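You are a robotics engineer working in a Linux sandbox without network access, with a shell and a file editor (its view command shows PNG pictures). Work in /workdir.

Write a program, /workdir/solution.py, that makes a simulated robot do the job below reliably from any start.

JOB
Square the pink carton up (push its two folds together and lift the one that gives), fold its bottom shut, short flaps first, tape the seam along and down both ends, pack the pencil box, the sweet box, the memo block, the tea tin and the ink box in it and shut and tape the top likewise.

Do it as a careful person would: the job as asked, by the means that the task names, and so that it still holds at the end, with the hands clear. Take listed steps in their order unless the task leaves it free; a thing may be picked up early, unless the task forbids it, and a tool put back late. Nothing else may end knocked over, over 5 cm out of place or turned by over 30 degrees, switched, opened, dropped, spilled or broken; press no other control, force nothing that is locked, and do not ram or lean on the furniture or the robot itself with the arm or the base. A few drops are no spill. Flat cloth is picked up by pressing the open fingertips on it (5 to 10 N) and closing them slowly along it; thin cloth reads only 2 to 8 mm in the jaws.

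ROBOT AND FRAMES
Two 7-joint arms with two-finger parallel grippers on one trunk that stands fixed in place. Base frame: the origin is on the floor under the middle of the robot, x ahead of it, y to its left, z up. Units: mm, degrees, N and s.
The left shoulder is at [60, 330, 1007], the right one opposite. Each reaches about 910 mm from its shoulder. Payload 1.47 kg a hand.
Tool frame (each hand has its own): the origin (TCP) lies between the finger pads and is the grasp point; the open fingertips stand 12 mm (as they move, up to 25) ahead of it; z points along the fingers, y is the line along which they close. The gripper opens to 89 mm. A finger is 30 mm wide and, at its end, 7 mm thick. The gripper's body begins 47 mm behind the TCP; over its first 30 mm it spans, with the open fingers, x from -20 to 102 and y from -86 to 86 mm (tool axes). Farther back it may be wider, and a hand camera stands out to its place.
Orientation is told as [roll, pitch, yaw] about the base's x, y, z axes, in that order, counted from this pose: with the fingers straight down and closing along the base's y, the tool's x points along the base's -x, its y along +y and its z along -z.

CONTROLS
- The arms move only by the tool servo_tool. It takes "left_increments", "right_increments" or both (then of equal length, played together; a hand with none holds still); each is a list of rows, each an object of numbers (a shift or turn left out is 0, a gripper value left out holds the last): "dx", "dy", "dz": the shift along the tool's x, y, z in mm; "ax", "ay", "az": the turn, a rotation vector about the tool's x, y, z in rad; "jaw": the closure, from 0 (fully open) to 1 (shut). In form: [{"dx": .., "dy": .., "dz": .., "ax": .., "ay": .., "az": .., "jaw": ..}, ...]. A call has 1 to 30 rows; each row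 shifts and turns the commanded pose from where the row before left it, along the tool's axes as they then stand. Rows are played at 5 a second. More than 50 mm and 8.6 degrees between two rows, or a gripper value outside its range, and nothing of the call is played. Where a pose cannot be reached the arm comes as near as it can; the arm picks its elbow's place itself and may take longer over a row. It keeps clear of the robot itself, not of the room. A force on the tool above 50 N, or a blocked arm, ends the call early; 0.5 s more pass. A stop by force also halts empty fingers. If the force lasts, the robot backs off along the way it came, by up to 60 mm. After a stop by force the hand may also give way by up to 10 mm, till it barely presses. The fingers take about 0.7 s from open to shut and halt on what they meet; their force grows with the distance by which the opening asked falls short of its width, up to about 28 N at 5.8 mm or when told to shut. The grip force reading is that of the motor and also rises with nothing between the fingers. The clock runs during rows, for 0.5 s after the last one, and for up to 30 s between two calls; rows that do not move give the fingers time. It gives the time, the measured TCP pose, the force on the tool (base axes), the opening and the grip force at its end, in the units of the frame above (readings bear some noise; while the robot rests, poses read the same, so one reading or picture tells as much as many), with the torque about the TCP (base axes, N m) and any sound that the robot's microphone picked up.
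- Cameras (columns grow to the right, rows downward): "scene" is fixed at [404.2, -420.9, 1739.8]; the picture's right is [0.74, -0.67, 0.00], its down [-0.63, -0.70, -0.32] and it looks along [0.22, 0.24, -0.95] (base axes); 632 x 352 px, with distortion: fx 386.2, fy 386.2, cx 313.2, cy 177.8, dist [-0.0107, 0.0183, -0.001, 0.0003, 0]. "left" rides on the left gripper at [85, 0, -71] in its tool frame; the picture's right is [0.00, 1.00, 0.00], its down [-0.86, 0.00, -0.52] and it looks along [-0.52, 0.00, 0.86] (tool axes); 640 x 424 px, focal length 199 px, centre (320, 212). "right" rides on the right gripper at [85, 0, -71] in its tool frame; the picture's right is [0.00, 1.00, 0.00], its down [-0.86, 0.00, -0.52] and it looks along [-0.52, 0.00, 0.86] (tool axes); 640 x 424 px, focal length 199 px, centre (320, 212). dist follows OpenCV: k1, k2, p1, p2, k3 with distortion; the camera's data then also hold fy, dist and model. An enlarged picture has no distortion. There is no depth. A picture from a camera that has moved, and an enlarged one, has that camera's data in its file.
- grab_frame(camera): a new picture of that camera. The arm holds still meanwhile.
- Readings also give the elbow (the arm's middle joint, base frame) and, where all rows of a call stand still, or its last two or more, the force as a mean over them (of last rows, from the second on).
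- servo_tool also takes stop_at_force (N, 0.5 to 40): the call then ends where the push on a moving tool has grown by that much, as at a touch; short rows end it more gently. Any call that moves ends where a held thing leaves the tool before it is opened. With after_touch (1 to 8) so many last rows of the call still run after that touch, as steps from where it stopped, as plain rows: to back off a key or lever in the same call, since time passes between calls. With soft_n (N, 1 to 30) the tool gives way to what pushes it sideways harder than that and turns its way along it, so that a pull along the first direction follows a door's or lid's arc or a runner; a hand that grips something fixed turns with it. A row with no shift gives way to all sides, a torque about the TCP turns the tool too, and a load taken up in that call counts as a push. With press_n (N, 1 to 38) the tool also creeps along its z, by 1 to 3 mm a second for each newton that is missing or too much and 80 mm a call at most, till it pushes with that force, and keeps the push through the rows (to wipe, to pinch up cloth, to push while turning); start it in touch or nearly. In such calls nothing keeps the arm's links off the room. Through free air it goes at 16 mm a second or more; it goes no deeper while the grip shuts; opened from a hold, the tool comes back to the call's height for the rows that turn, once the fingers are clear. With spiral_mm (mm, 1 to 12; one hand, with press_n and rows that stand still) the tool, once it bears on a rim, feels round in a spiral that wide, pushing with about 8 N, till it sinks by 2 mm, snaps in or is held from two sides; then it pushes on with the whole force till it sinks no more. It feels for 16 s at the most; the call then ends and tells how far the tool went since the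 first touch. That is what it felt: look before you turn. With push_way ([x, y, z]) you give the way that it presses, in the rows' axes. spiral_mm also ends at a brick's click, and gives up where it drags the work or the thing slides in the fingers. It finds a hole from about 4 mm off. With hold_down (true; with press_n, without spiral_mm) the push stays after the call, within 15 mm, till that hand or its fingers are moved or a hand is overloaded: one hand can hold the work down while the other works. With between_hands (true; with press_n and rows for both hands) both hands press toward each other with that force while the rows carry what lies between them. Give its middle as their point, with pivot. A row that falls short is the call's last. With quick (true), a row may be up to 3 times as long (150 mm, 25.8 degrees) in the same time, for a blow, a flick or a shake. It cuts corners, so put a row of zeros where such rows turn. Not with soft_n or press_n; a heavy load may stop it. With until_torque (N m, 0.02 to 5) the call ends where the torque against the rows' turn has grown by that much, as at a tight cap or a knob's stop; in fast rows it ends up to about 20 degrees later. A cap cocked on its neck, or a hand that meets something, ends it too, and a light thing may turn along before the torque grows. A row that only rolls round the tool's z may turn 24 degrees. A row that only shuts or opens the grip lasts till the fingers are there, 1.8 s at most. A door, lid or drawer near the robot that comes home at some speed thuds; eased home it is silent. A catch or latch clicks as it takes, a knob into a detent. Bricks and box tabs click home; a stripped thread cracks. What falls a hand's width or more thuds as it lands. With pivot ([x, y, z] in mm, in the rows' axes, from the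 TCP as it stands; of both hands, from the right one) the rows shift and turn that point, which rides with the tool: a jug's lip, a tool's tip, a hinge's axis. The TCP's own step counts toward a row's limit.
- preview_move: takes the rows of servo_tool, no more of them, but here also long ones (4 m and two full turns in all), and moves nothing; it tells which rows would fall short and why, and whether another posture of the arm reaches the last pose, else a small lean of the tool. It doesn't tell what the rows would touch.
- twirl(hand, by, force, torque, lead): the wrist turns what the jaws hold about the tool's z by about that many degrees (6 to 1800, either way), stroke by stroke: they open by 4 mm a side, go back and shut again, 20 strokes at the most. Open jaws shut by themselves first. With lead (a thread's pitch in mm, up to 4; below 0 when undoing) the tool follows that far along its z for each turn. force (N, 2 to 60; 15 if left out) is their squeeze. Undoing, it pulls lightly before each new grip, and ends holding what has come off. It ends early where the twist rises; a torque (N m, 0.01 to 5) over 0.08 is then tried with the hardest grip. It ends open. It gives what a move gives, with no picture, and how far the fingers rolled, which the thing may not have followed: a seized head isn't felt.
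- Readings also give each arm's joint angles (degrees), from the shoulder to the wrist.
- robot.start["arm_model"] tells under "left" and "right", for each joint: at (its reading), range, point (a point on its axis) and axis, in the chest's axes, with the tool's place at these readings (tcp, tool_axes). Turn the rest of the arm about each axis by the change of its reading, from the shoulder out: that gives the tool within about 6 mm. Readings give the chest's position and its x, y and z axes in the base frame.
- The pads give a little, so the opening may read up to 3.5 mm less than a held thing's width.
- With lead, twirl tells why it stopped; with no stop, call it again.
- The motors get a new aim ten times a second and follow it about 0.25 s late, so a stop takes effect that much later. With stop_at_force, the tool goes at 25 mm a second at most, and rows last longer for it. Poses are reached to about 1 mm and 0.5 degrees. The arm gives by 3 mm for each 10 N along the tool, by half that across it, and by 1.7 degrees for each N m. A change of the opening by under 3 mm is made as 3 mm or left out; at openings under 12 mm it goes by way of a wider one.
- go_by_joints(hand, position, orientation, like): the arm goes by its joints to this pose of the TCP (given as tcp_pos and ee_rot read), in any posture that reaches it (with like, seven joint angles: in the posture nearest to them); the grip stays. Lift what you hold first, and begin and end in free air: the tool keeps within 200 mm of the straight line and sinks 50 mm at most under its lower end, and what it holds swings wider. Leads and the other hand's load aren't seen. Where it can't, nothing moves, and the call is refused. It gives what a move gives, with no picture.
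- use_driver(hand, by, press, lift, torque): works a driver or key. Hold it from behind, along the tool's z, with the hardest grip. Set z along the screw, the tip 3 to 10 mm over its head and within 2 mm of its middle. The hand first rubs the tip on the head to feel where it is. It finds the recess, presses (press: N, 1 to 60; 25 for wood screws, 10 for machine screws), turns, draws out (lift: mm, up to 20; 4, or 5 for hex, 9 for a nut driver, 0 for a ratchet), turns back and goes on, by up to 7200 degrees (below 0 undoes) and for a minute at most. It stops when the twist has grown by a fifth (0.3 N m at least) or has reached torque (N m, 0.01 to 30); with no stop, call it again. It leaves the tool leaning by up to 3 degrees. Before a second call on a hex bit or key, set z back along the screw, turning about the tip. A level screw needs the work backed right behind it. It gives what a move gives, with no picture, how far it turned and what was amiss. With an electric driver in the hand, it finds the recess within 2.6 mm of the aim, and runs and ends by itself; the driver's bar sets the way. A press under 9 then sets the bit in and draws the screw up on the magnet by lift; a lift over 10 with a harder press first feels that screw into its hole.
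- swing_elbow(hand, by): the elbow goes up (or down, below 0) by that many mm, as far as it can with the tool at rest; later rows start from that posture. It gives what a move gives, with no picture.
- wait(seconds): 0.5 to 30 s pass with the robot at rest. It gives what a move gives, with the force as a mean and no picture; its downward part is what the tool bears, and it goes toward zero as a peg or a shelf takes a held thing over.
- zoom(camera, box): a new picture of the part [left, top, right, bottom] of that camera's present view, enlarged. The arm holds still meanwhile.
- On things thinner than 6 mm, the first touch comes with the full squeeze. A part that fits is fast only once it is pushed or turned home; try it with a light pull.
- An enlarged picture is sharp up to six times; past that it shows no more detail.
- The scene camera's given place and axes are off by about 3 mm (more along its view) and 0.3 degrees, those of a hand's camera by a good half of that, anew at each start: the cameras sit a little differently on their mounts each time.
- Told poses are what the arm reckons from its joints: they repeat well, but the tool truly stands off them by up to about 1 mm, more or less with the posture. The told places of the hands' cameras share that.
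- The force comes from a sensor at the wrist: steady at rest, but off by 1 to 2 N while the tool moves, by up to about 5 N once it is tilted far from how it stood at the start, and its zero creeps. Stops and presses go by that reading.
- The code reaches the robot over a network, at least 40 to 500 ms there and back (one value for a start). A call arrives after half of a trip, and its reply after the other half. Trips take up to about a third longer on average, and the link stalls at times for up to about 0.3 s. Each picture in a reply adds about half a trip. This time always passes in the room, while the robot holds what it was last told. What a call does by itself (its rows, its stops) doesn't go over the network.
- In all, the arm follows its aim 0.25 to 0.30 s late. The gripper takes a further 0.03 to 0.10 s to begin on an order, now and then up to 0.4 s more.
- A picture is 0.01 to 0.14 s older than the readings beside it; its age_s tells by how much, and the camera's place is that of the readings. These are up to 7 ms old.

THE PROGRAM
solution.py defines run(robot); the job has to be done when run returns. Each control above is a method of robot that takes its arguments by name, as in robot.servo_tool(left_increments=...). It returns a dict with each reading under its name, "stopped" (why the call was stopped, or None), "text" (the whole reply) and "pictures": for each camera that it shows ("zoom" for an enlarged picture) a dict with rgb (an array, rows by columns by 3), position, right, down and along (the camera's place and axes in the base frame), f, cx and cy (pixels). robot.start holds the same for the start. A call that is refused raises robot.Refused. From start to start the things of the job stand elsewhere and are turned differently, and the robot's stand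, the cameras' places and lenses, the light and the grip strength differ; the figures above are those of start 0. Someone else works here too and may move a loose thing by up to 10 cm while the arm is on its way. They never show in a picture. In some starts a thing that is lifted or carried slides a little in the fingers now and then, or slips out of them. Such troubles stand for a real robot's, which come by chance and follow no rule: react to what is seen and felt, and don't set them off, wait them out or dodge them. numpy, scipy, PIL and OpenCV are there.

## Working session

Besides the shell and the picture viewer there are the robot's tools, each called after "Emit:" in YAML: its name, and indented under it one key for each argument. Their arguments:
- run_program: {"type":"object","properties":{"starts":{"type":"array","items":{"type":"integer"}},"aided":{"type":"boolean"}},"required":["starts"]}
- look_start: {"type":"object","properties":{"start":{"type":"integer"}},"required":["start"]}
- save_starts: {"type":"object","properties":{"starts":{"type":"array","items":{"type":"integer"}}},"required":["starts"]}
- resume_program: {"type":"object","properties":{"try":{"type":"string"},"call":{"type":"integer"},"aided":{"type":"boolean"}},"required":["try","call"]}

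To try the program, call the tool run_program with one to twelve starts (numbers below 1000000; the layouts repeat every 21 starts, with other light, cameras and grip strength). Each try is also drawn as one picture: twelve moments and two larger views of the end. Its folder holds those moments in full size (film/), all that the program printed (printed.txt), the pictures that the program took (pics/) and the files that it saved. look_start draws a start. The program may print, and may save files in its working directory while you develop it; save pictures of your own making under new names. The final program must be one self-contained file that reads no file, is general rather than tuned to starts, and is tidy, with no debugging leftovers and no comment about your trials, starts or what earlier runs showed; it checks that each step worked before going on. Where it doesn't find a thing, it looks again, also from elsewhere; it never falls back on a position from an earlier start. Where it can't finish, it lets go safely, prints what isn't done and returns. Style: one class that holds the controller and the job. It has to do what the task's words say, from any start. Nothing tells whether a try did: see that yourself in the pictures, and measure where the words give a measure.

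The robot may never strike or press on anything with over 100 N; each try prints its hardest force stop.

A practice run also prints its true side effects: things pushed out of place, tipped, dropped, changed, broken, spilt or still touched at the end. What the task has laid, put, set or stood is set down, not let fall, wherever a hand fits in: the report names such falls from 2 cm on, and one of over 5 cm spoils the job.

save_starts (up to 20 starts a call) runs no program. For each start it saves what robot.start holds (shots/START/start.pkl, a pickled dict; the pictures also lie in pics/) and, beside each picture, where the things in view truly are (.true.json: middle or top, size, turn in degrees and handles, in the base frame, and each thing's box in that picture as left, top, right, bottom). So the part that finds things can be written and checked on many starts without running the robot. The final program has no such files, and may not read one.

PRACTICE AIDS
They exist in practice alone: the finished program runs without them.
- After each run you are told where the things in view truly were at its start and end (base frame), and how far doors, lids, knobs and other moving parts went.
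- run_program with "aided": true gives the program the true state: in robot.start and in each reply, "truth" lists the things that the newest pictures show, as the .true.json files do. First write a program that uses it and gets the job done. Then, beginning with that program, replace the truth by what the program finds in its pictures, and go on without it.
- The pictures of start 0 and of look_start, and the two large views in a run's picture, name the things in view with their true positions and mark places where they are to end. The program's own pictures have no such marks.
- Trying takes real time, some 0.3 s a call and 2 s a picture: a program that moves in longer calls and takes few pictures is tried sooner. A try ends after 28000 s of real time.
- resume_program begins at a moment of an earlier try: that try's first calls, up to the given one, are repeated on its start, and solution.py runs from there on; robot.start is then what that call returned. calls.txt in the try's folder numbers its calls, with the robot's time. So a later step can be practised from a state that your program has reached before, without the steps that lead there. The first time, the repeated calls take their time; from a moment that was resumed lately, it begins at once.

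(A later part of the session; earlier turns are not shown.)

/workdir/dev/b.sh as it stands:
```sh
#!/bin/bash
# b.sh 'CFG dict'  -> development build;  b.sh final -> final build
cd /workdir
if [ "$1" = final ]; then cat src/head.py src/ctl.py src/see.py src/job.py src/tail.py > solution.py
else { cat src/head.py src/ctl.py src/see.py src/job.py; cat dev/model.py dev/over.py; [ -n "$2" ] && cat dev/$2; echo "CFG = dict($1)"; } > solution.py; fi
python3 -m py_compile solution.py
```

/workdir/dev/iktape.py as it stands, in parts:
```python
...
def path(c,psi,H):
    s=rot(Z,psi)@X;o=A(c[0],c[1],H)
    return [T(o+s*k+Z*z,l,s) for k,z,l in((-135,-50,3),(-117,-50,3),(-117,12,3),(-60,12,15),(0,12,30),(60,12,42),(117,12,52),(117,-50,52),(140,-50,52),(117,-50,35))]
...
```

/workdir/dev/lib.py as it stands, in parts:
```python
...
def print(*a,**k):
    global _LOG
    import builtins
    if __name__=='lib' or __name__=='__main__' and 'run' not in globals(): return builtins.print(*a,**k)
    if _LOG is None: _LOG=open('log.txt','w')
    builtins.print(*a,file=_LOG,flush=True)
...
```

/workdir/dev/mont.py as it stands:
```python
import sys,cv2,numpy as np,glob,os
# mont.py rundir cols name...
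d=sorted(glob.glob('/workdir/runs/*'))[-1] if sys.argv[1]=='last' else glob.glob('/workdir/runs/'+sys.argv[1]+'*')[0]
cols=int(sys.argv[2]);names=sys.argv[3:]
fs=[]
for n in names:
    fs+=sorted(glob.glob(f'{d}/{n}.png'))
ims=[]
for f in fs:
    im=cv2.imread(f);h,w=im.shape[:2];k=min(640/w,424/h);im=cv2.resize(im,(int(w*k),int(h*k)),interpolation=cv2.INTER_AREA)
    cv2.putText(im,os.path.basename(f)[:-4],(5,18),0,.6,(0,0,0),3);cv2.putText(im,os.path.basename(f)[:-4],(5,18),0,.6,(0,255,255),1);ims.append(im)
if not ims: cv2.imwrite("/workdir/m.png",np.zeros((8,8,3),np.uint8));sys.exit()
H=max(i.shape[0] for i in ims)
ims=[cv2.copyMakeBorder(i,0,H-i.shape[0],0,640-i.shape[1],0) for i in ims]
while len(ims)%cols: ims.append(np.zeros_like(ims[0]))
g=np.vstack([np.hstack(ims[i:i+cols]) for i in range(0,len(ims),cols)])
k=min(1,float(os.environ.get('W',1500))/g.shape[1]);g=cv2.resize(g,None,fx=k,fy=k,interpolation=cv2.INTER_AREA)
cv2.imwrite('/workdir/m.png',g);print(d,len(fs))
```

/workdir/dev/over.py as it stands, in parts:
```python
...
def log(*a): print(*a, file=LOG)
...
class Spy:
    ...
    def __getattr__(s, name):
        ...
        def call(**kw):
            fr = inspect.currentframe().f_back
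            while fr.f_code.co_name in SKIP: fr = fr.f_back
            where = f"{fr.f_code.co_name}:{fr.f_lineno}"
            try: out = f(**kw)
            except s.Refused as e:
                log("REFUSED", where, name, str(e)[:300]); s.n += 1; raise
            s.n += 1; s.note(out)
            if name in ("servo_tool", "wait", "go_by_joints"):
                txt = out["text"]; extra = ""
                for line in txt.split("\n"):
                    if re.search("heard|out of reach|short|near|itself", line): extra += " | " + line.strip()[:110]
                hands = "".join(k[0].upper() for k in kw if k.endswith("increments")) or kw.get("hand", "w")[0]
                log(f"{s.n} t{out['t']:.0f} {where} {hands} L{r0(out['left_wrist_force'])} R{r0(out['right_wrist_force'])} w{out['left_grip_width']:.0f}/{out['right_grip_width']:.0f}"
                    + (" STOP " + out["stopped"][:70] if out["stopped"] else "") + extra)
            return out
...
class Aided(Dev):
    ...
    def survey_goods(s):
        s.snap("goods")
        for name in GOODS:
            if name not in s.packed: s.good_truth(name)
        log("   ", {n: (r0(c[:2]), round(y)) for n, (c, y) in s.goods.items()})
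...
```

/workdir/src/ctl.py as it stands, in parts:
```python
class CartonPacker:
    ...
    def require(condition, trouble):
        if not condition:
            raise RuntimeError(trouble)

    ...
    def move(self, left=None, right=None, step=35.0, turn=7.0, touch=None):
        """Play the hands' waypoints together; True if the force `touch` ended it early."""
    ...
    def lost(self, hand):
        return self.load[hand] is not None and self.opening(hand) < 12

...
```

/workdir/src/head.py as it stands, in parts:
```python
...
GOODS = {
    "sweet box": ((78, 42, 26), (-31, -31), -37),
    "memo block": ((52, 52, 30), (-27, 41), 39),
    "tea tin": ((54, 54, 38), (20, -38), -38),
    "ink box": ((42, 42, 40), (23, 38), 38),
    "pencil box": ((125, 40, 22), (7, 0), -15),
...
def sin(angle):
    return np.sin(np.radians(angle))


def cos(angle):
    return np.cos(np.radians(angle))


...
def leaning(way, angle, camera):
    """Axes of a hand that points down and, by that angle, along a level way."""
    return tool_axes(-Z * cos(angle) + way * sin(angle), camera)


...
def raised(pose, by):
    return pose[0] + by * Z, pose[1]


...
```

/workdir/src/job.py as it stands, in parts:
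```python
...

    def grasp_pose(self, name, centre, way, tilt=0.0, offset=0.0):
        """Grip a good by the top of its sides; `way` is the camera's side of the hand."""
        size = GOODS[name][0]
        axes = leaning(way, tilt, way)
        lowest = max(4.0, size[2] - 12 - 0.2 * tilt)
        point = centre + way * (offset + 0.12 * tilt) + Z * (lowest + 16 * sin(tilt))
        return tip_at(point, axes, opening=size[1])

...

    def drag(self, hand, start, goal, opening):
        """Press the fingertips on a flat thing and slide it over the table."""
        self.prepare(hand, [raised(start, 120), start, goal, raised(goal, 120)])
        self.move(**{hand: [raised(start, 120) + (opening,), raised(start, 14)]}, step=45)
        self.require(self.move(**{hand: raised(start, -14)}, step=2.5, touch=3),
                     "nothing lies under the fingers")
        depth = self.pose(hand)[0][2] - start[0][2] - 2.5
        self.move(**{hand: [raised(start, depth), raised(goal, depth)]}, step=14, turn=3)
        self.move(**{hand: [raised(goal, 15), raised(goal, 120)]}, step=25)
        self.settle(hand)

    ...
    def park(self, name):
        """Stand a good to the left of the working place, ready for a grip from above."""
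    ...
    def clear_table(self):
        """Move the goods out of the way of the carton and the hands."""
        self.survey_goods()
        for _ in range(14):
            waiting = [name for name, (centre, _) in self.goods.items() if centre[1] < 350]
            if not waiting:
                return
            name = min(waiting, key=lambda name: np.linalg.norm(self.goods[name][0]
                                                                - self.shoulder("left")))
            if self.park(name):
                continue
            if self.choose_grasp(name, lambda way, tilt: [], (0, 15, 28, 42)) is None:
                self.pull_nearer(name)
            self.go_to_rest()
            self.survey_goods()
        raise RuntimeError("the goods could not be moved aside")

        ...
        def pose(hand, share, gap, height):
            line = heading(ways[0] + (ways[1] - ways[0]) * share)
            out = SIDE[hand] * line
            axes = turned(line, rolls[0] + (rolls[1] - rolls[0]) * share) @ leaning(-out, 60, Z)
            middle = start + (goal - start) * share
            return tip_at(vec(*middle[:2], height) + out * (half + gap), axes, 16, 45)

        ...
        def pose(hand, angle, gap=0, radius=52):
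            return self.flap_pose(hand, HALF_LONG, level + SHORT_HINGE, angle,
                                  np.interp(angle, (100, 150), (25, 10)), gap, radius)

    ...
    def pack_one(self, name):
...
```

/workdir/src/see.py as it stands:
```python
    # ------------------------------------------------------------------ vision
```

Emit:
run_program:
  starts: [2]
  aided: true

```text
start 2: the program ran to its end; ended at 41 s after 24 calls; force stops 0; side effects: none; picture: runs/032_start2/film.png
truly, at the start (base frame, mm): pink carton middle [630.0, -36.0, 742.0], turned -84.0 degrees; pencil box middle [842.0, 185.0, 751.0], turned 14.0 degrees; pink carton inside top [586.0, -41.0, 818.0], turned -84.0 degrees; sweet box middle [531.0, 186.0, 753.0], turned 8.0 degrees; memo block middle [824.0, 79.0, 755.0], turned -78.0 degrees; tea tin middle [704.0, 294.0, 759.0], turned -9.0 degrees; ink box middle [801.0, 277.0, 760.0], turned -114.0 degrees; pink carton back bottom flap middle [558.0, -195.0, 751.0], turned to 0.0 degrees (shut 90.0, open 0.0); pink carton front bottom flap middle [542.0, -46.0, 742.0], turned to 0.0 degrees (shut 90.0, open 0.0); pink carton left bottom flap middle [543.0, -16.0, 748.0], turned to 0.0 degrees (shut 90.0, open 0.0); pink carton back wall middle [647.0, -185.0, 751.0], turned to 178.0 degrees (shut 90.0, open 0.0); pink carton left wall middle [627.0, -6.0, 748.0], turned to 2.0 degrees (shut 90.0, open 0.0); pink carton back top flap middle [735.0, -176.0, 751.0], turned to 0.0 degrees (shut 90.0, open 0.0); pink carton left top flap middle [711.0, 3.0, 748.0], turned to 0.0 degrees (shut 90.0, open 0.0); pink carton front top flap middle [719.0, -27.0, 742.0], turned to 0.0 degrees (shut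 90.0, open 0.0)
truly, at the end (base frame, mm): pink carton middle [630.0, -36.0, 742.0], turned -84.0 degrees; pencil box middle [842.0, 185.0, 751.0], turned 14.0 degrees; pink carton inside top [586.0, -41.0, 818.0], turned -84.0 degrees; sweet box middle [541.0, 420.0, 753.0], turned 90.0 degrees; memo block middle [824.0, 79.0, 755.0], turned -78.0 degrees; tea tin middle [666.0, 405.0, 759.0], turned 19.0 degrees; ink box middle [801.0, 277.0, 760.0], turned -114.0 degrees; pink carton left top flap middle [711.0, 3.0, 748.0], turned to 0.0 degrees (shut 90.0, open 0.0); pink carton left wall middle [627.0, -6.0, 748.0], turned to 2.0 degrees (shut 90.0, open 0.0); pink carton back bottom flap middle [558.0, -195.0, 751.0], turned to 0.0 degrees (shut 90.0, open 0.0); blue tape gun middle [689.0, -463.0, 769.0], turned 5.0 degrees
truly, parts that move: pink carton back bottom flap turns from 90 (shut) to 0 (open) degrees: 0 at the start, 0 to 0 on the way, 0 at the end; pink carton front bottom flap turns from 90 (shut) to 0 (open) degrees: 0 at the start, 0 to 0 on the way, 0 at the end; pink carton left bottom flap turns from 90 (shut) to 0 (open) degrees: 0 at the start, 0 to 0 on the way, 0 at the end; pink carton back wall turns from 90 (shut) to 0 (open) degrees: 178 at the start, 178 to 178 on the way, 178 at the end; pink carton left wall turns from 90 (shut) to 0 (open) degrees: 2 at the start, 2 to 2 on the way, 2 at the end; pink carton back top flap turns from 90 (shut) to 0 (open) degrees: 0 at the start, 0 to 0 on the way, 0 at the end; pink carton left top flap turns from 90 (shut) to 0 (open) degrees: 0 at the start, 0 to 0 on the way, 0 at the end; pink carton front top flap turns from 90 (shut) to 0 (open) degrees: 0 at the start, 0 to 0 on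 the way, 0 at the end
FAILED RuntimeError('a held thing slipped out')
```

```bash
cd /workdir; cat runs/032_start2/log.txt | cut -c1-200; tail -4 runs/032_start2/calls.txt | cut -c1-300; python3 dev/mont.py last 3 '*_l' '*fail_z'
```

```text
1 t2 go_to_rest:329 l L[0, 0, 0] R[0, 0, 0] w89/89
2 t8 go_to_rest:329 r L[0, 0, 0] R[0, 0, 0] w89/89
== STAGE 0 move the goods aside after call 2  centre [608, -48, 740] yaw -90
  > 01goods front[630, -36, 742] yaw-84 tilt0 in[586, -41, 818] tube2 B[l0 f0 b0] T[l0 f0 b0] 
    {'sweet box': ([531, 186], 8), 'memo block': ([824, 79], -78), 'tea tin': ([704, 294], -9), 'ink box': ([801, 277], -114), 'pencil box': ([842, 185], 14)}
6 t13 pick:393 L L[0, 0, 0] R[0, 0, 0] w89/89
  > 02goodswe front[630, -36, 742] yaw-84 tilt0 in[586, -41, 818] tube2 B[l0 f0 b0] T[l0 f0 b0] 
8 t14 pick:403 L L[0, 0, 0] R[0, 0, 0] w62/89
9 t17 pick:404 L L[0, 0, 0] R[0, 0, 0] w62/89
10 t18 pick:404 L L[0, 0, 0] R[0, 0, 0] w41/89
11 t22 park:454 L L[0, 0, 0] R[0, 0, 0] w41/89
12 t24 set_down:413 L L[0, 0, 0] R[0, 0, 0] w41/89 STOP stopped in row 3 (left hand): the force on the tool changed by as much
13 t26 set_down:416 L L[0, 0, 0] R[0, 0, 0] w62/89
14 t27 park:456 L L[0, 0, 0] R[0, 0, 0] w62/89
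15 t29 pick:393 L L[0, 0, 1] R[0, 0, 0] w89/89
  > 03goodtea front[630, -36, 742] yaw-84 tilt0 in[586, -41, 818] tube2 B[l0 f0 b0] T[l0 f0 b0] 
17 t32 pick:403 L L[0, 0, 0] R[0, 0, 0] w74/89
18 t34 pick:404 L L[0, 0, 0] R[0, 0, 0] w74/89
19 t36 pick:404 L L[0, 0, 0] R[0, 0, 0] w53/89
20 t39 park:454 L L[0, 0, 0] R[0, 0, 0] w0/89 STOP stopped in row 9 (left hand): the held thing left the tool; the comman
Traceback (most recent call last):
  File "solution.py", line 997, in run
    step()
    ~~~~^^
  File "solution.py", line 469, in clear_table
    if self.park(name):
       ~~~~~~~~~^^^^^^
  File "solution.py", line 454, in park
    self.move(left=[raised(self.aim["left"], 48), above, raised(pose, 8)], step=25)
    ~~~~~~~~~^^^^^^^^^^^^^^^^^^^^^^^^^^^^^^^^^^^^^^^^^^^^^^^^^^^^^^^^^^^^^^^^^^^^^^
  File "solution.py", line 251, in move
    self.require(not any(self.lost(hand) for hand in SIDE), "a held thing slipped out")
    ~~~~~~~~~~~~^^^^^^^^^^^^^^^^^^^^^^^^^^^^^^^^^^^^^^^^^^^^^^^^^^^^^^^^^^^^^^^^^^^^^^^
  File "solution.py", line 149, in require
    raise RuntimeError(trouble)
RuntimeError: a held thing slipped out

  > 04fail front[630, -36, 742] yaw-84 tilt0 in[586, -41, 818] tube2 B[l0 f0 b0] T[l0 f0 b0] 
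21 39.1 s grab_frame
22 39.7 s grab_frame
23 40.2 s grab_frame
24 40.7 s zoom
/workdir/runs/032_start2 5
```

View /workdir/m.png

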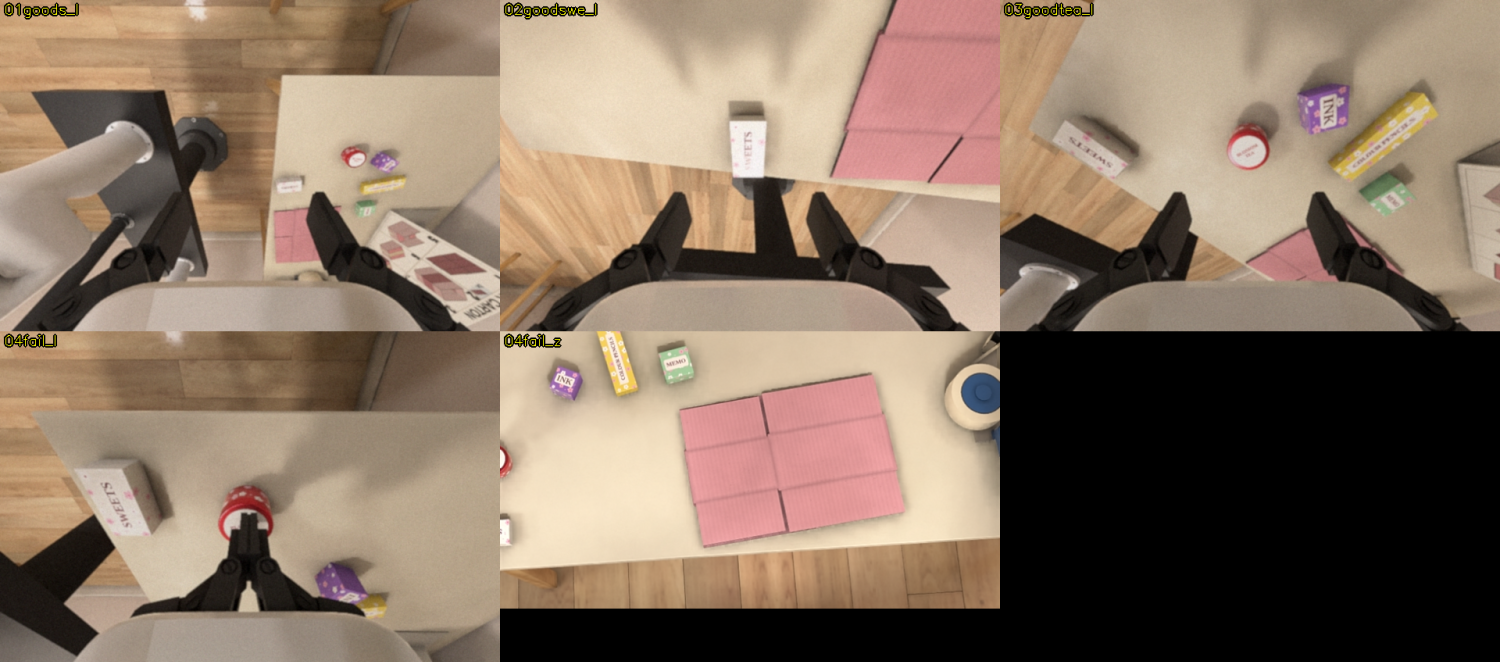

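```bash
cd /workdir; python3 - <<'E'
p='src/job.py'; s=open(p).read()
s=s.replace('''    def grasp_pose(self, name, centre, way, tilt=0.0, offset=0.0):
        """Grip a good by the top of its sides; `way` is the camera's side of the hand."""
        size = GOODS[name][0]
        axes = leaning(way, tilt, way)
        lowest = max(4.0, size[2] - 12 - 0.2 * tilt)
''','''    def grasp_pose(self, name, centre, way, tilt=0.0, offset=0.0):
        """Grip a good by its sides; `way` is the camera's side of the hand."""
        size = GOODS[name][0]
        axes = leaning(way, tilt, way)
        lowest = max(4.0, size[2] - self.depth - 0.2 * tilt)
''')
s=s.replace('''    def drag(self, hand, start, goal, opening):''','''    def carry(self, hand, step, *arguments):
        """Run a step; gives False instead of failing if the hand's load slips out."""
        try:
            return step(*arguments)
        except RuntimeError:
            if not self.lost(hand):
                raise
        self.load[hand] = None
        self.move(**{hand: raised(self.pose(hand), 110)}, step=20)
        return False

    def drag(self, hand, start, goal, opening):''')
s=s.replace('''            if self.park(name):
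                continue''','''            if self.carry("left", self.park, name):
                continue''')
s=s.replace('''        self.survey_goods()
        for _ in range(14):''','''        self.survey_goods()
        self.depth = 24.0
        for _ in range(14):''')
s=s.replace('''        for name in GOODS:
            self.require(self.pack_one(name)''','''        self.depth = 13.0
        for name in GOODS:
            self.require(self.pack_one(name)''')
open(p,'w').write(s)
p='dev/over.py'; s=open(p).read()
s=s.replace('''out["stopped"][:70] if''','''re.sub("stopped in |the force on the tool changed by as much.*", "", out["stopped"])[:70] if''')
open(p,'w').write(s)
E
dev/b.sh 'to=3'
```

```text
(no output)
```

Emit:
run_program:
  starts: [2]
  aided: true

```text
start 2: the program ran to its end; ended at 316 s after 130 calls; force stops 0; side effects: parcel pencils on the floor; parcel memo on the floor; parcel ink on the floor; parcel pencils was dropped, not set down; parcel memo was dropped, not set down; parcel ink was dropped, not set down; picture: runs/033_start2/film.png
truly, at the start (base frame, mm): pink carton middle [630.0, -36.0, 742.0], turned -84.0 degrees; pencil box middle [842.0, 185.0, 751.0], turned 14.0 degrees; pink carton inside top [586.0, -41.0, 818.0], turned -84.0 degrees; sweet box middle [531.0, 186.0, 753.0], turned 8.0 degrees; memo block middle [824.0, 79.0, 755.0], turned -78.0 degrees; tea tin middle [704.0, 294.0, 759.0], turned -9.0 degrees; ink box middle [801.0, 277.0, 760.0], turned -114.0 degrees; pink carton back bottom flap middle [558.0, -195.0, 751.0], turned to 0.0 degrees (shut 90.0, open 0.0); pink carton front bottom flap middle [542.0, -46.0, 742.0], turned to 0.0 degrees (shut 90.0, open 0.0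); pink carton left bottom flap middle [543.0, -16.0, 748.0], turned to 0.0 degrees (shut 90.0, open 0.0); pink carton back wall middle [647.0, -185.0, 751.0], turned to 178.0 degrees (shut 90.0, open 0.0); pink carton left wall middle [627.0, -6.0, 748.0], turned to 2.0 degrees (shut 90.0, open 0.0); pink carton back top flap middle [735.0, -176.0, 751.0], turned to 0.0 degrees (shut 90.0, open 0.0); pink carton left top flap middle [711.0, 3.0, 748.0], turned to 0.0 degrees (shut 90.0, open 0.0); pink carton front top flap middle [719.0, -27.0, 742.0], turned to 0.0 degrees (shut 90.0, open 0.0)
truly, at the end (base frame, mm): pink carton middle [588.0, -116.0, 866.0], turned -15.0 degrees; pink carton inside top [608.0, -42.0, 911.0], turned -15.0 degrees; sweet box middle [540.0, 421.0, 753.0], turned 90.0 degrees; tea tin middle [672.0, 419.0, 759.0], turned 30.0 degrees; ink box middle [535.0, 555.0, 20.0], turned -148.0 degrees; pink carton back bottom flap middle [623.0, 3.0, 942.0], turned to 49.5 degrees (shut 90.0, open 0.0); pink carton front bottom flap middle [595.0, -90.0, 944.0], turned to 46.2 degrees (shut 90.0, open 0.0); pink carton back wall middle [631.0, 31.0, 866.0], turned to 91.5 degrees (shut 90.0, open 0.0); pink carton right bottom flap middle [676.0, -59.0, 914.0], turned to 89.0 degrees (shut 90.0, open 0.0); pink carton left bottom flap middle [543.0, -26.0, 915.0], turned to 87.9 degrees (shut 90.0, open 0.0); pink carton back top flap middle [631.0, 31.0, 778.0], turned to 0.3 degrees (shut 90.0, open 0.0); pink carton right wall middle [713.0, -70.0, 866.0], turned to 88.5 degrees (shut 90.0, open 0.0); pink carton left wall middle [506.0, -15.0, 866.0], turned to 88.5 degrees (shut 90.0, open 0.0); pink carton front top flap middle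 [588.0, -116.0, 778.0], turned to 1.0 degrees (shut 90.0, open 0.0); blue tape gun middle [689.0, -463.0, 769.0], turned 5.0 degrees; pink carton left top flap middle [506.0, -15.0, 782.0], turned to -0.0 degrees (shut 90.0, open 0.0)
truly, parts that move: pink carton back bottom flap turns from 90 (shut) to 0 (open) degrees: 0 at the start, 0 to 87 on the way, 49.5 at the end; pink carton front bottom flap turns from 90 (shut) to 0 (open) degrees: 0 at the start, -0.1 to 82.2 on the way, 46.2 at the end; pink carton left bottom flap turns from 90 (shut) to 0 (open) degrees: 0 at the start, 0 to 140.7 on the way, 87.9 at the end; pink carton back wall turns from 90 (shut) to 0 (open) degrees: 178 at the start, 45 to 178 on the way, 91.5 at the end; pink carton left wall turns from 90 (shut) to 0 (open) degrees: 2 at the start, 2 to 135 on the way, 88.5 at the end; pink carton back top flap turns from 90 (shut) to 0 (open) degrees: 0 at the start, -0.1 to 1.2 on the way, 0.3 at the end; pink carton left top flap turns from 90 (shut) to 0 (open) degrees: 0 at the start, 0 to 0 on the way, -0 at the end; pink carton front top flap turns from 90 (shut) to 0 (open) degrees: 0 at the start, 0 to 1.3 on the way, 1 at the end
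DONE
```

```bash
cd /workdir; cat > dev/l.sh <<'E'
#!/bin/bash
# l.sh [run|last] [from-pattern]: compact log
d=$( [ -z "$1" -o "$1" = last ] && ls -d /workdir/runs/* | tail -1 || ls -d /workdir/runs/$1* )
sed -n "/${2:-.}/,\$p" $d/log.txt | sed 's/ L\[-\?[01], -\?[01], -\?[01]\]//; s/ R\[-\?[01], -\?[01], -\?[01]\]//; s/, /,/g' | grep -vE '^[0-9]+ t[0-9]+ [a-z_]+:[0-9]+ [LRlrw]+ w[0-9]+/[0-9]+$' | grep -v '^ *[~^]*$' | cut -c1-${W:-170}
E
chmod +x dev/l.sh; dev/l.sh
```

```text
== STAGE 0 move the goods aside after call 2  centre [608,-48,740] yaw -90
  > 01goods front[630,-36,742] yaw-84 tilt0 in[586,-41,818] tube2 B[l0 f0 b0] T[l0 f0 b0] 
    {'sweet box': ([531,186],8),'memo block': ([824,79],-78),'tea tin': ([704,294],-9),'ink box': ([801,277],-114),'pencil box': ([842,185],14)}
  > 02goodswe front[630,-36,742] yaw-84 tilt0 in[586,-41,818] tube2 B[l0 f0 b0] T[l0 f0 b0] 
  > 03goodtea front[630,-36,742] yaw-84 tilt0 in[586,-41,818] tube2 B[l0 f0 b0] T[l0 f0 b0] 
  > 04goodink front[630,-36,742] yaw-84 tilt0 in[586,-41,818] tube2 B[l0 f0 b0] T[l0 f0 b0] 
31 t62 set_down:416 L w62/89 | heard: thud
  > 05goodpen front[630,-36,742] yaw-84 tilt0 in[586,-41,818] tube2 B[l0 f0 b0] T[l0 r-0 f0 b0] 
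40 t82 set_down:416 L w60/89 | heard: thud,thud
42 t88 pick:393 L L[0,0,2] w89/89
  > 06goodmem front[630,-36,742] yaw-84 tilt0 in[586,-41,818] tube2 B[l0 f0 b0] T[l0 r-0 f0 b0] 
49 t103 set_down:416 L w72/89 | heard: thud
== STAGE 1 square the carton up after call 50  centre [608,-48,740] yaw -90
  > 07flat front[630,-36,742] yaw-84 tilt0 in[586,-41,818] tube2 B[l0 f0 b0] T[l0 r-0 f0 b0] 
  > 08tube front[630,-36,742] yaw-84 tilt0 in[586,-41,818] tube2 B[l0 r-0 f0 b0] T[l0 r-0 f0 b0] 
58 t116 push_folds:539 L w44/44 STOP row 8 (left hand): 
59 t118 push_folds:541 R w44/44 STOP row 7 (right hand): 
60 t125 push_folds:544 LR L[0,11,2] R[1,-13,4] w44/44
61 t126 push_folds:544 LR L[0,9,2] R[0,-11,4] w44/44
62 t132 push_folds:552 LR L[1,3,-1] R[-1,-2,10] w44/44
63 t140 push_folds:553 w L[0,3,-1] R[-1,-2,10] w44/44
  > 09tube front[631,-37,742] yaw-84 tilt0 in[586,-42,818] tube28 B[l0 r-0 f0 b0] T[l0 r-0 f0 b0] 
72 t163 overbend:584 L w35/44 STOP row 6 (left hand): 
73 t164 overbend:585 L L[-7,6,24] w37/44
74 t171 overbend:586 R L[-6,5,23] w37/44
75 t175 overbend:586 R L[-6,6,23] R[-3,-6,5] w37/44
76 t184 overbend:588 w L[-6,5,23] R[-1,-5,4] w37/44
77 t190 overbend:589 R L[-6,5,23] w37/44
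78 t192 overbend:591 L w35/44 STOP row 3 (left hand): the held thing left the tool; the commanded pose is
  > 10tube front[631,-37,742] yaw-84 tilt0 in[587,-42,819] tube92 B[l0 r-0 f-0 b0] T[l0 r-0 f0 b0] 
== STAGE 2 stand it bottom up after call 86  centre [631,-35,740] yaw -84
92 t233 roll_over:636 LR L[-1,10,2] R[0,-9,1] w54/53
93 t240 roll_over:639 LR L[-1,10,0] R[-1,-10,-1] w54/54
94 t241 roll_over:639 LR L[0,11,4] R[-1,-11,4] w54/54
== STAGE 3 fold the bottom shut after call 96  centre [608,-48,740] yaw -90
  > 11box front[532,-49,866] yaw-91 tilt90 in[609,-50,911] tube91 B[l0 r-0 f0 b0] T[l0 r-0 f1 b-0] 
    box [608,-48,740] -90.0 -> [609,-50,740] -91.0
103 t260 fold_short_flaps:688 LR L[-1,-2,3] R[0,2,3] w18/18
104 t267 fold_short_flaps:690 w L[0,-2,3] R[0,2,3] w18/18
  > 12box front[533,-46,866] yaw-91 tilt90 in[610,-47,911] tube90 B[l84 r89 f0 b0] T[l0 r-0 f1 b0] 
    box [609,-50,740] -91.0 -> [610,-47,740] -91.0
  > 13box front[586,-123,866] yaw-15 tilt90 in[607,-49,911] tube87 B[l84 r89 f-0 b0] T[l0 r-0 f0 b0] 
    box [608,-48,740] -15.0 -> [606,-49,740] -15.0
123 t305 fold_long_flaps:704 LR L[1,4,6] R[0,-3,9] w44/44
124 t310 fold_long_flaps:706 w L[1,3,5] R[1,-3,8] w44/44
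  > 14end front[588,-116,866] yaw-15 tilt90 in[608,-42,911] tube88 B[l88 r89 f46 b50] T[l-0 r0 f1 b0] 
== DONE
```

```bash
cd /workdir; cat dev/rect.py; cat dev/lay.py | head -40
```

```text
from lib import *
def rect(c,o,u,v,xr,yr,k):
    xs=np.arange(xr[0],xr[1],1/k);ys=np.arange(yr[1],yr[0],-1/k)
    P=o+xs[None,:,None]*u+ys[:,None,None]*v
    uv=proj(c,P).astype(np.float32)-0.5
    im=cv2.remap(c['rgb'][...,::-1].copy(),uv[...,0],uv[...,1],cv2.INTER_LINEAR)
    st=10 if k>3 else 50
    for x in range(-(-xr[0]//st)*st,xr[1],st):
        X_=int((x-xr[0])*k);im[::3,X_]=(0,255,0);cv2.putText(im,str(x),(X_,12),0,.4,(0,255,255))
    for y in range(-(-yr[0]//st)*st,yr[1],st):
        Y_=min(int((yr[1]-y)*k),im.shape[0]-1);im[Y_,::3]=(0,255,0);cv2.putText(im,str(y),(0,Y_),0,.4,(0,255,255))
    return im
import json,glob,numpy as np,cv2,sys
sys.path.insert(0,'/workdir/dev')
from lib import *
def things(n):
    T={}
    for f in glob.glob(f'/workdir/shots/{n}/pics/*.true.json'):
        for t in json.load(open(f))['things']: T[t['name']]=t
    return T
def poly(t,size=None):
    c=A(*t['centre'][:2]);s=size or t['size'];R=rot(Z,t['yaw'])[:2,:2]
    return np.array([c+R@A(i*s[0]/2,j*s[1]/2) for i,j in((1,1),(1,-1),(-1,-1),(-1,1))])
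if __name__=='__main__':
    tiles=[]
    for n in range(20):
        T=things(n);im=np.full((330,600,3),255,np.uint8)
        px=lambda P:np.int32(np.c_[(450-P[:,1])*.48,(1060-P[:,0])*.48])
        c=T['pink carton inside'];a=rot(Z,c['yaw'])[:2,0];b=rot(Z,c['yaw'])[:2,1];o=A(*(c.get('centre') or c['top'])[:2])+45*b
        P=np.array([o+a*u+b*v for u,v in((-105,-125),(255,-125),(255,125),(-105,125))])
        cv2.fillPoly(im,[px(P)],(200,160,255))
        for k,t in T.items():
            if 'carton' in k or 'centre' not in t: continue
            cv2.polylines(im,[px(poly(t))],True,(0,0,0),1)
        L=o-a*125
        cv2.circle(im,tuple(px(A([60,330]).reshape(1,2))[0]),int(715*.48),(255,0,0));cv2.circle(im,tuple(px(A([60,-330]).reshape(1,2))[0]),int(715*.48),(0,0,255))
        cv2.line(im,tuple(px(A(480,450).reshape(1,2))[0]),tuple(px(A(480,-800).reshape(1,2))[0]),(0,150,0))
        cv2.putText(im,str(n),(5,20),0,.7,(0,0,0),2);cv2.rectangle(im,(0,0),(599,329),(0,0,0))
        print(n,o,c['yaw'],'Lreach',round(np.linalg.norm(L-A(60,330))),'gun',T.get('blue tape gun',{}).get('handles'),T.get('blue tape gun',{}).get('yaw'),[k for k in T if 'carton' not in k and k not in('blue tape gun','pencil box','sweet box','memo block','tea tin','ink box')])
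        tiles.append(im)
    g=np.vstack([np.hstack(tiles[i:i+4]) for i in range(0,20,4)]);cv2.imwrite('/workdir/m.png',cv2.resize(g,None,fx=.75,fy=.75,interpolation=cv2.INTER_AREA))
```

```bash
cd /workdir; cat > dev/tab.py <<'E'
import pickle,numpy as np,cv2
tiles=[]
def proj(c,P):
    d=P-np.array(c['position']);z=d@np.array(c['along']);x=d@np.array(c['right'])/z;y=d@np.array(c['down'])/z
    if c.get('dist') is not None:
        k1,k2,p1,p2,k3=c['dist'];r=x*x+y*y;g=1+k1*r+k2*r*r+k3*r**3
        x,y=x*g+2*p1*x*y+p2*(r+2*x*x),y*g+p1*(r+2*y*y)+2*p2*x*y
    return np.stack([c['cx']+c['f']*x,c['cy']+c.get('fy',c['f'])*y],-1)
for n in range(20):
    s=pickle.load(open(f'/workdir/shots/{n}/start.pkl','rb'));c=s['pictures']['scene']
    k=.2
    ys=np.arange(1000,-900,-1/k);xs=np.arange(1350,350,-1/k)
    P=np.stack(np.broadcast_arrays(xs[:,None],ys[None,:],740.),-1)
    uv=proj(c,P).astype(np.float32)-.5
    im=cv2.remap(c['rgb'][...,::-1].copy(),uv[...,0],uv[...,1],cv2.INTER_LINEAR)
    for y in (0,400,600): im[::4,int((1000-y)*k)]=(0,255,0)
    for x in (500,900): im[int((1350-x)*k),::4]=(0,255,0)
    cv2.putText(im,str(n),(5,20),0,.7,(0,255,255),2);tiles.append(im)
g=np.vstack([np.hstack(tiles[i:i+4]) for i in range(0,20,4)]);cv2.imwrite('/workdir/m.png',g)
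E
python3 dev/tab.py
```

```text
(no output)
```

View /workdir/m.png

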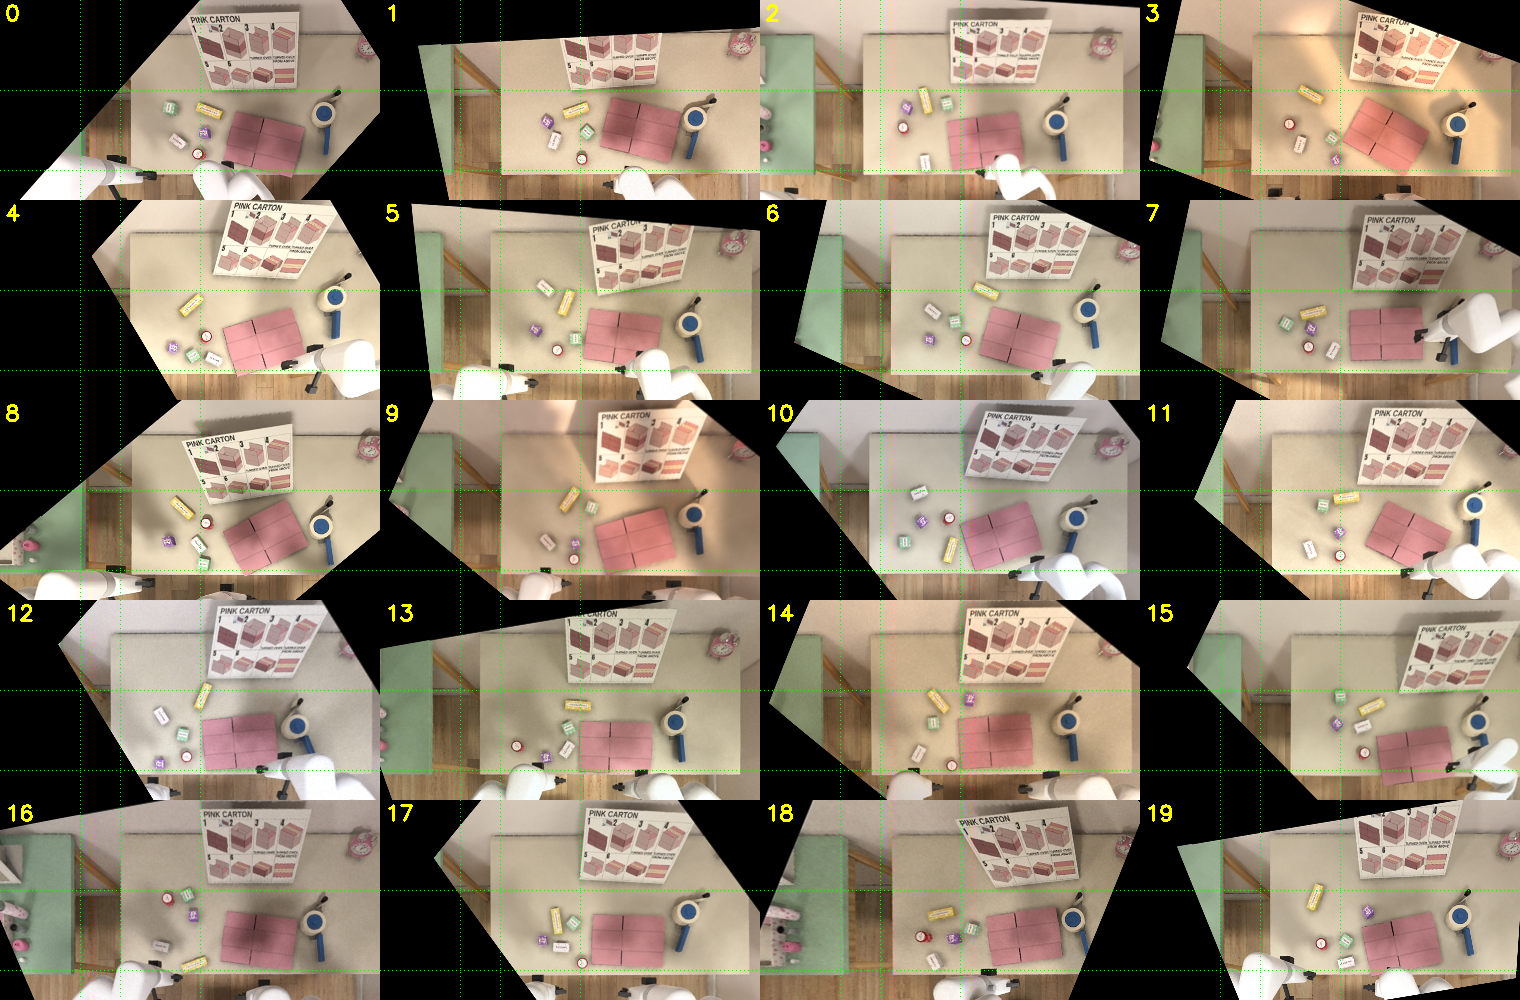

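```bash
cd /workdir
python3 - <<'E'
import pickle,numpy as np
for n in range(20):
    s=pickle.load(open(f'/workdir/shots/{n}/start.pkl','rb'));c=s['pictures']['scene']
    print(n,np.int32(c['position']),round(c['f']),c['rgb'].shape[:2],[round(s['pictures'][h]['f']) for h in('left','right')], s['pictures']['left']['rgb'].shape[:2], 'dist' in s['pictures']['left'])
print({k:v for k,v in s['pictures']['left'].items() if k!='rgb'})
E
cat > /tmp/z.py <<'E'
import pickle
d=pickle.load(open('/workdir/runs/033_start2/11box.pkl','rb'));print(d['cams']['zoom'])
E
python3 /tmp/z.py; python3 dev/mont.py 033 3 '08tube_[lrz]' '10tube_[lrz]' '12box_[lrz]' '14end_[lrz]'
```

```text
0 [ 404 -420 1739] 386 (352, 632) [199, 199] (424, 640) False
1 [ 379 -165 1912] 439 (352, 632) [199, 199] (424, 640) False
2 [ 302   45 2247] 460 (352, 632) [199, 199] (424, 640) False
3 [ 554   22 1777] 344 (352, 632) [199, 199] (424, 640) False
4 [ 372  236 1904] 449 (352, 632) [199, 199] (424, 640) False
5 [ 408  -99 1802] 378 (352, 632) [199, 199] (424, 640) False
6 [ 463  -47 1953] 403 (352, 632) [199, 199] (424, 640) False
7 [ 271  161 1925] 413 (352, 632) [199, 199] (424, 640) False
8 [ 475 -376 1773] 360 (352, 632) [199, 199] (424, 640) False
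9 [ 477    2 1801] 301 (352, 632) [199, 199] (424, 640) False
10 [ 298  421 2236] 460 (352, 632) [199, 199] (424, 640) False
11 [ 283  184 1905] 429 (352, 632) [199, 199] (424, 640) False
12 [ 478  132 1792] 344 (352, 632) [199, 199] (424, 640) False
13 [ 432    3 1786] 346 (352, 632) [199, 199] (424, 640) False
14 [ 417  136 1791] 323 (352, 632) [199, 199] (424, 640) False
15 [ 122  269 2263] 460 (352, 632) [199, 199] (424, 640) False
16 [ 425 -175 1793] 326 (352, 632) [199, 199] (424, 640) False
17 [ 500   68 1762] 342 (352, 632) [199, 199] (424, 640) False
18 [ 521 -687 1726] 340 (352, 632) [199, 199] (424, 640) False
19 [ 376 -199 1787] 457 (352, 632) [199, 199] (424, 640) False
{'position': array([ 364.5,  112. , 1052. ]), 'right': array([-2.e-04,  1.e+00, -1.e-03]), 'down': array([8.559e-01, 7.000e-04, 5.172e-01]), 'along': array([ 5.172e-01, -8.000e-04, -8.559e-01]), 'f': 199.3, 'cx': 320.0, 'cy': 212.0, 'age_s': 0.039}
{'position': array([ 302.1,   45.7, 2247.1]), 'right': array([-0.0627, -0.998 ,  0.    ]), 'down': array([-0.967 ,  0.0608, -0.2472]), 'along': array([ 0.2468, -0.0155, -0.969 ]), 'f': 1076.4, 'cx': 260.2, 'cy': 146.7, 'age_s': 0.055}
/workdir/runs/033_start2 12
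```

View /workdir/m.png

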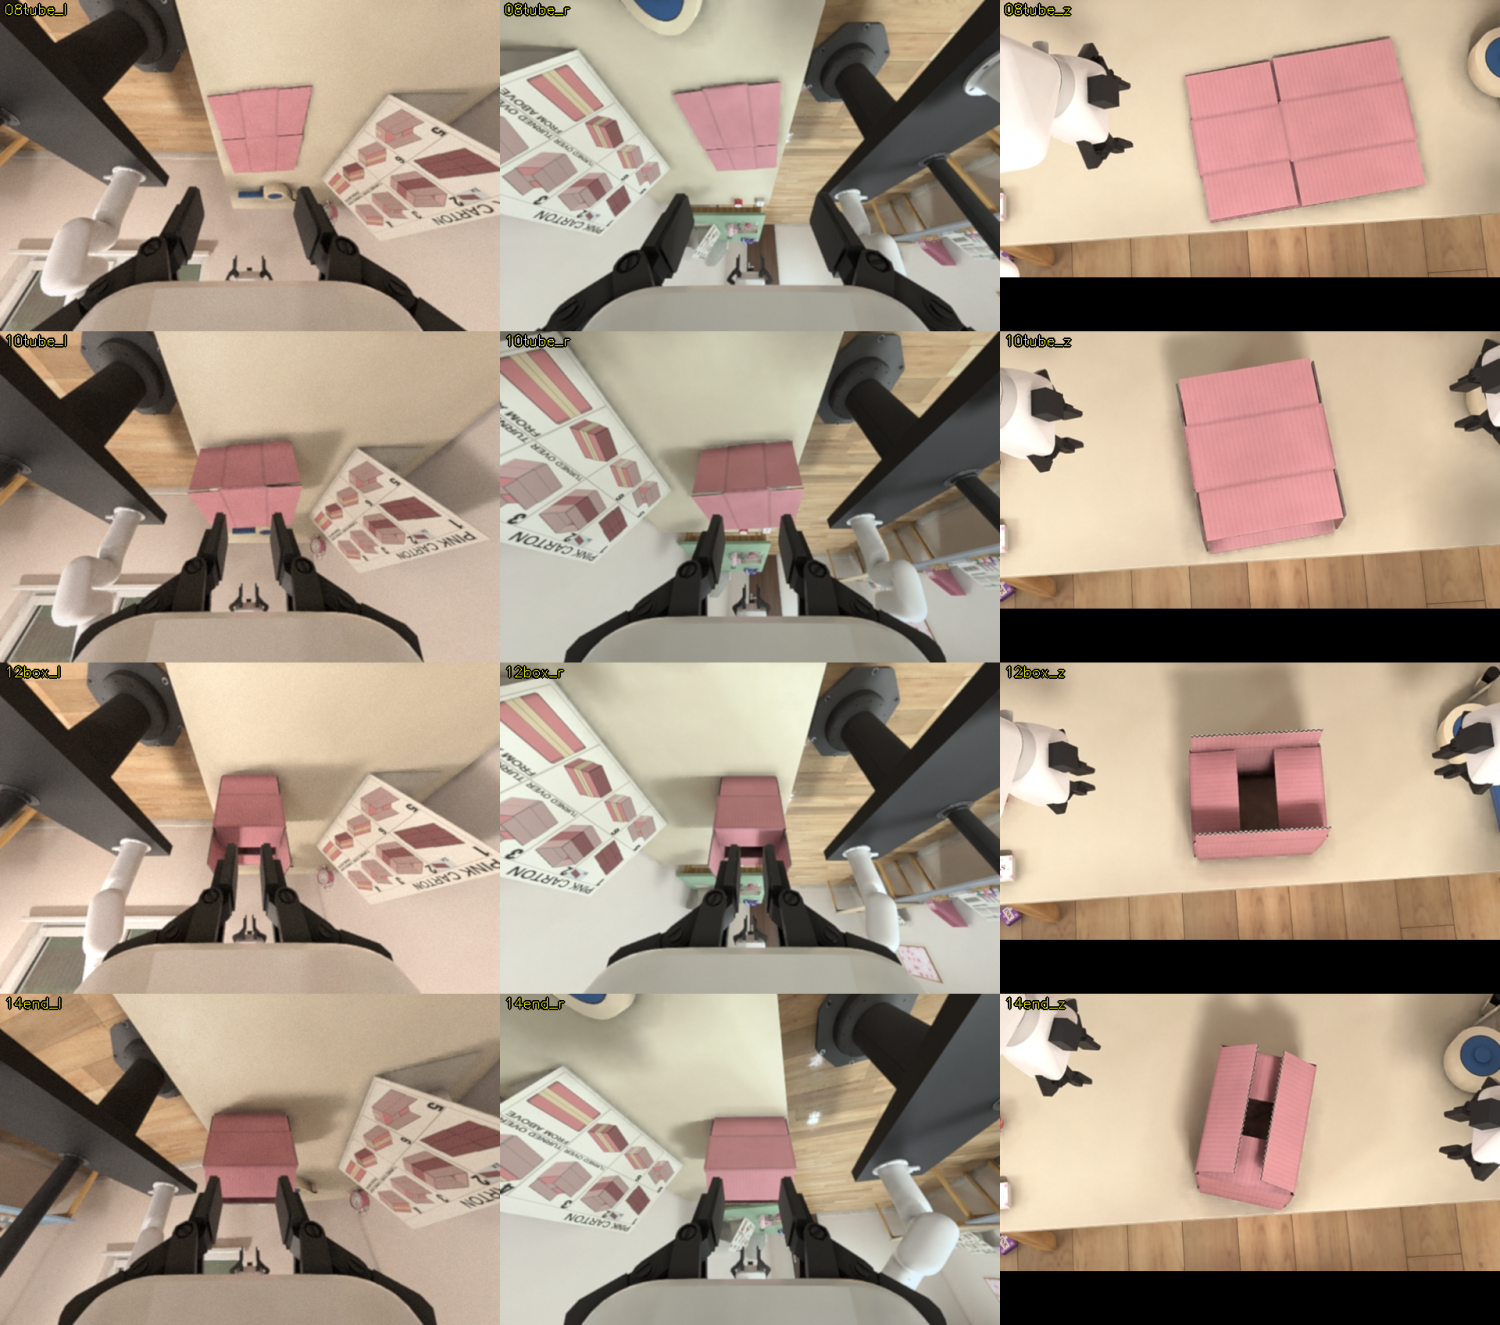

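```bash
cd /workdir; cat > dev/col.py <<'E'
import pickle,numpy as np,cv2,json,sys
sys.path.insert(0,'/workdir/dev')
def proj(c,P):
    d=P-np.array(c['position']);z=d@np.array(c['along']);x=d@np.array(c['right'])/z;y=d@np.array(c['down'])/z
    if c.get('dist') is not None:
        k1,k2,p1,p2,k3=c['dist'];r=x*x+y*y;g=1+k1*r+k2*r*r+k3*r**3
        x,y=x*g+2*p1*x*y+p2*(r+2*x*x),y*g+p1*(r+2*y*y)+2*p2*x*y
    return np.stack([c['cx']+c['f']*x,c['cy']+c.get('fy',c['f'])*y],-1)
import matplotlib;matplotlib.use('Agg');import matplotlib.pyplot as plt
fig,ax=plt.subplots(4,5,figsize=(16,11));ax=ax.ravel()
col={'pencil box':'gold','sweet box':'c','memo block':'g','tea tin':'r','ink box':'purple','pink carton':'hotpink'}
for n in range(20):
    s=pickle.load(open(f'/workdir/shots/{n}/start.pkl','rb'));c=s['pictures']['scene']
    T={t['name']:t for t in json.load(open(f'/workdir/shots/{n}/pics/000_scene.true.json'))['things']}
    im=cv2.GaussianBlur(c['rgb'].astype(np.float32),(0,0),.7);L=np.log(im+8)
    def samp(P):
        uv=proj(c,P);u=np.clip(uv[...,0].astype(int),0,631);v=np.clip(uv[...,1].astype(int),0,351);return L[v,u].reshape(-1,3)
    g=np.stack(np.meshgrid(np.arange(520,900,8.),np.arange(-200,230,8.),[740.]),-1).reshape(-1,3)
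    keep=np.ones(len(g),bool)
    for k in col:
        if k in T: keep&=np.linalg.norm(g[:,:2]-T[k]['centre'][:2],axis=1)>(75 if k!='pink carton' else 190)
    tb=samp(g[keep]);t0=np.median(tb,0);f=lambda v:((v-t0)[:,0]-(v-t0)[:,1],(v-t0)[:,2]-(v-t0)[:,1])
    for k in col:
        if k not in T: continue
        t=T[k];a=np.radians(t['yaw']);R=np.array([[np.cos(a),-np.sin(a),0],[np.sin(a),np.cos(a),0],[0,0,1]])
        q=np.stack(np.meshgrid(np.linspace(-.42,.42,12),np.linspace(-.42,.42,12),[.5]),-1).reshape(-1,3)*t['size']
        ax[n].scatter(*f(samp(q@R.T+t['centre'])),s=4,c=col[k])
    ax[n].scatter(*f(tb),s=2,c='k');ax[n].set_xlim(-.5,1);ax[n].set_ylim(-.7,.9);ax[n].set_title(f'{n} {np.exp(t0).astype(int)}');ax[n].grid()
plt.tight_layout();plt.savefig('/workdir/m.png',dpi=90)
E
python3 dev/col.py
```

```text
Traceback (most recent call last):
  File "/workdir/dev/col.py", line 9, in <module>
    import matplotlib;matplotlib.use('Agg');import matplotlib.pyplot as plt
    ^^^^^^^^^^^^^^^^^
ModuleNotFoundError: No module named 'matplotlib'
```

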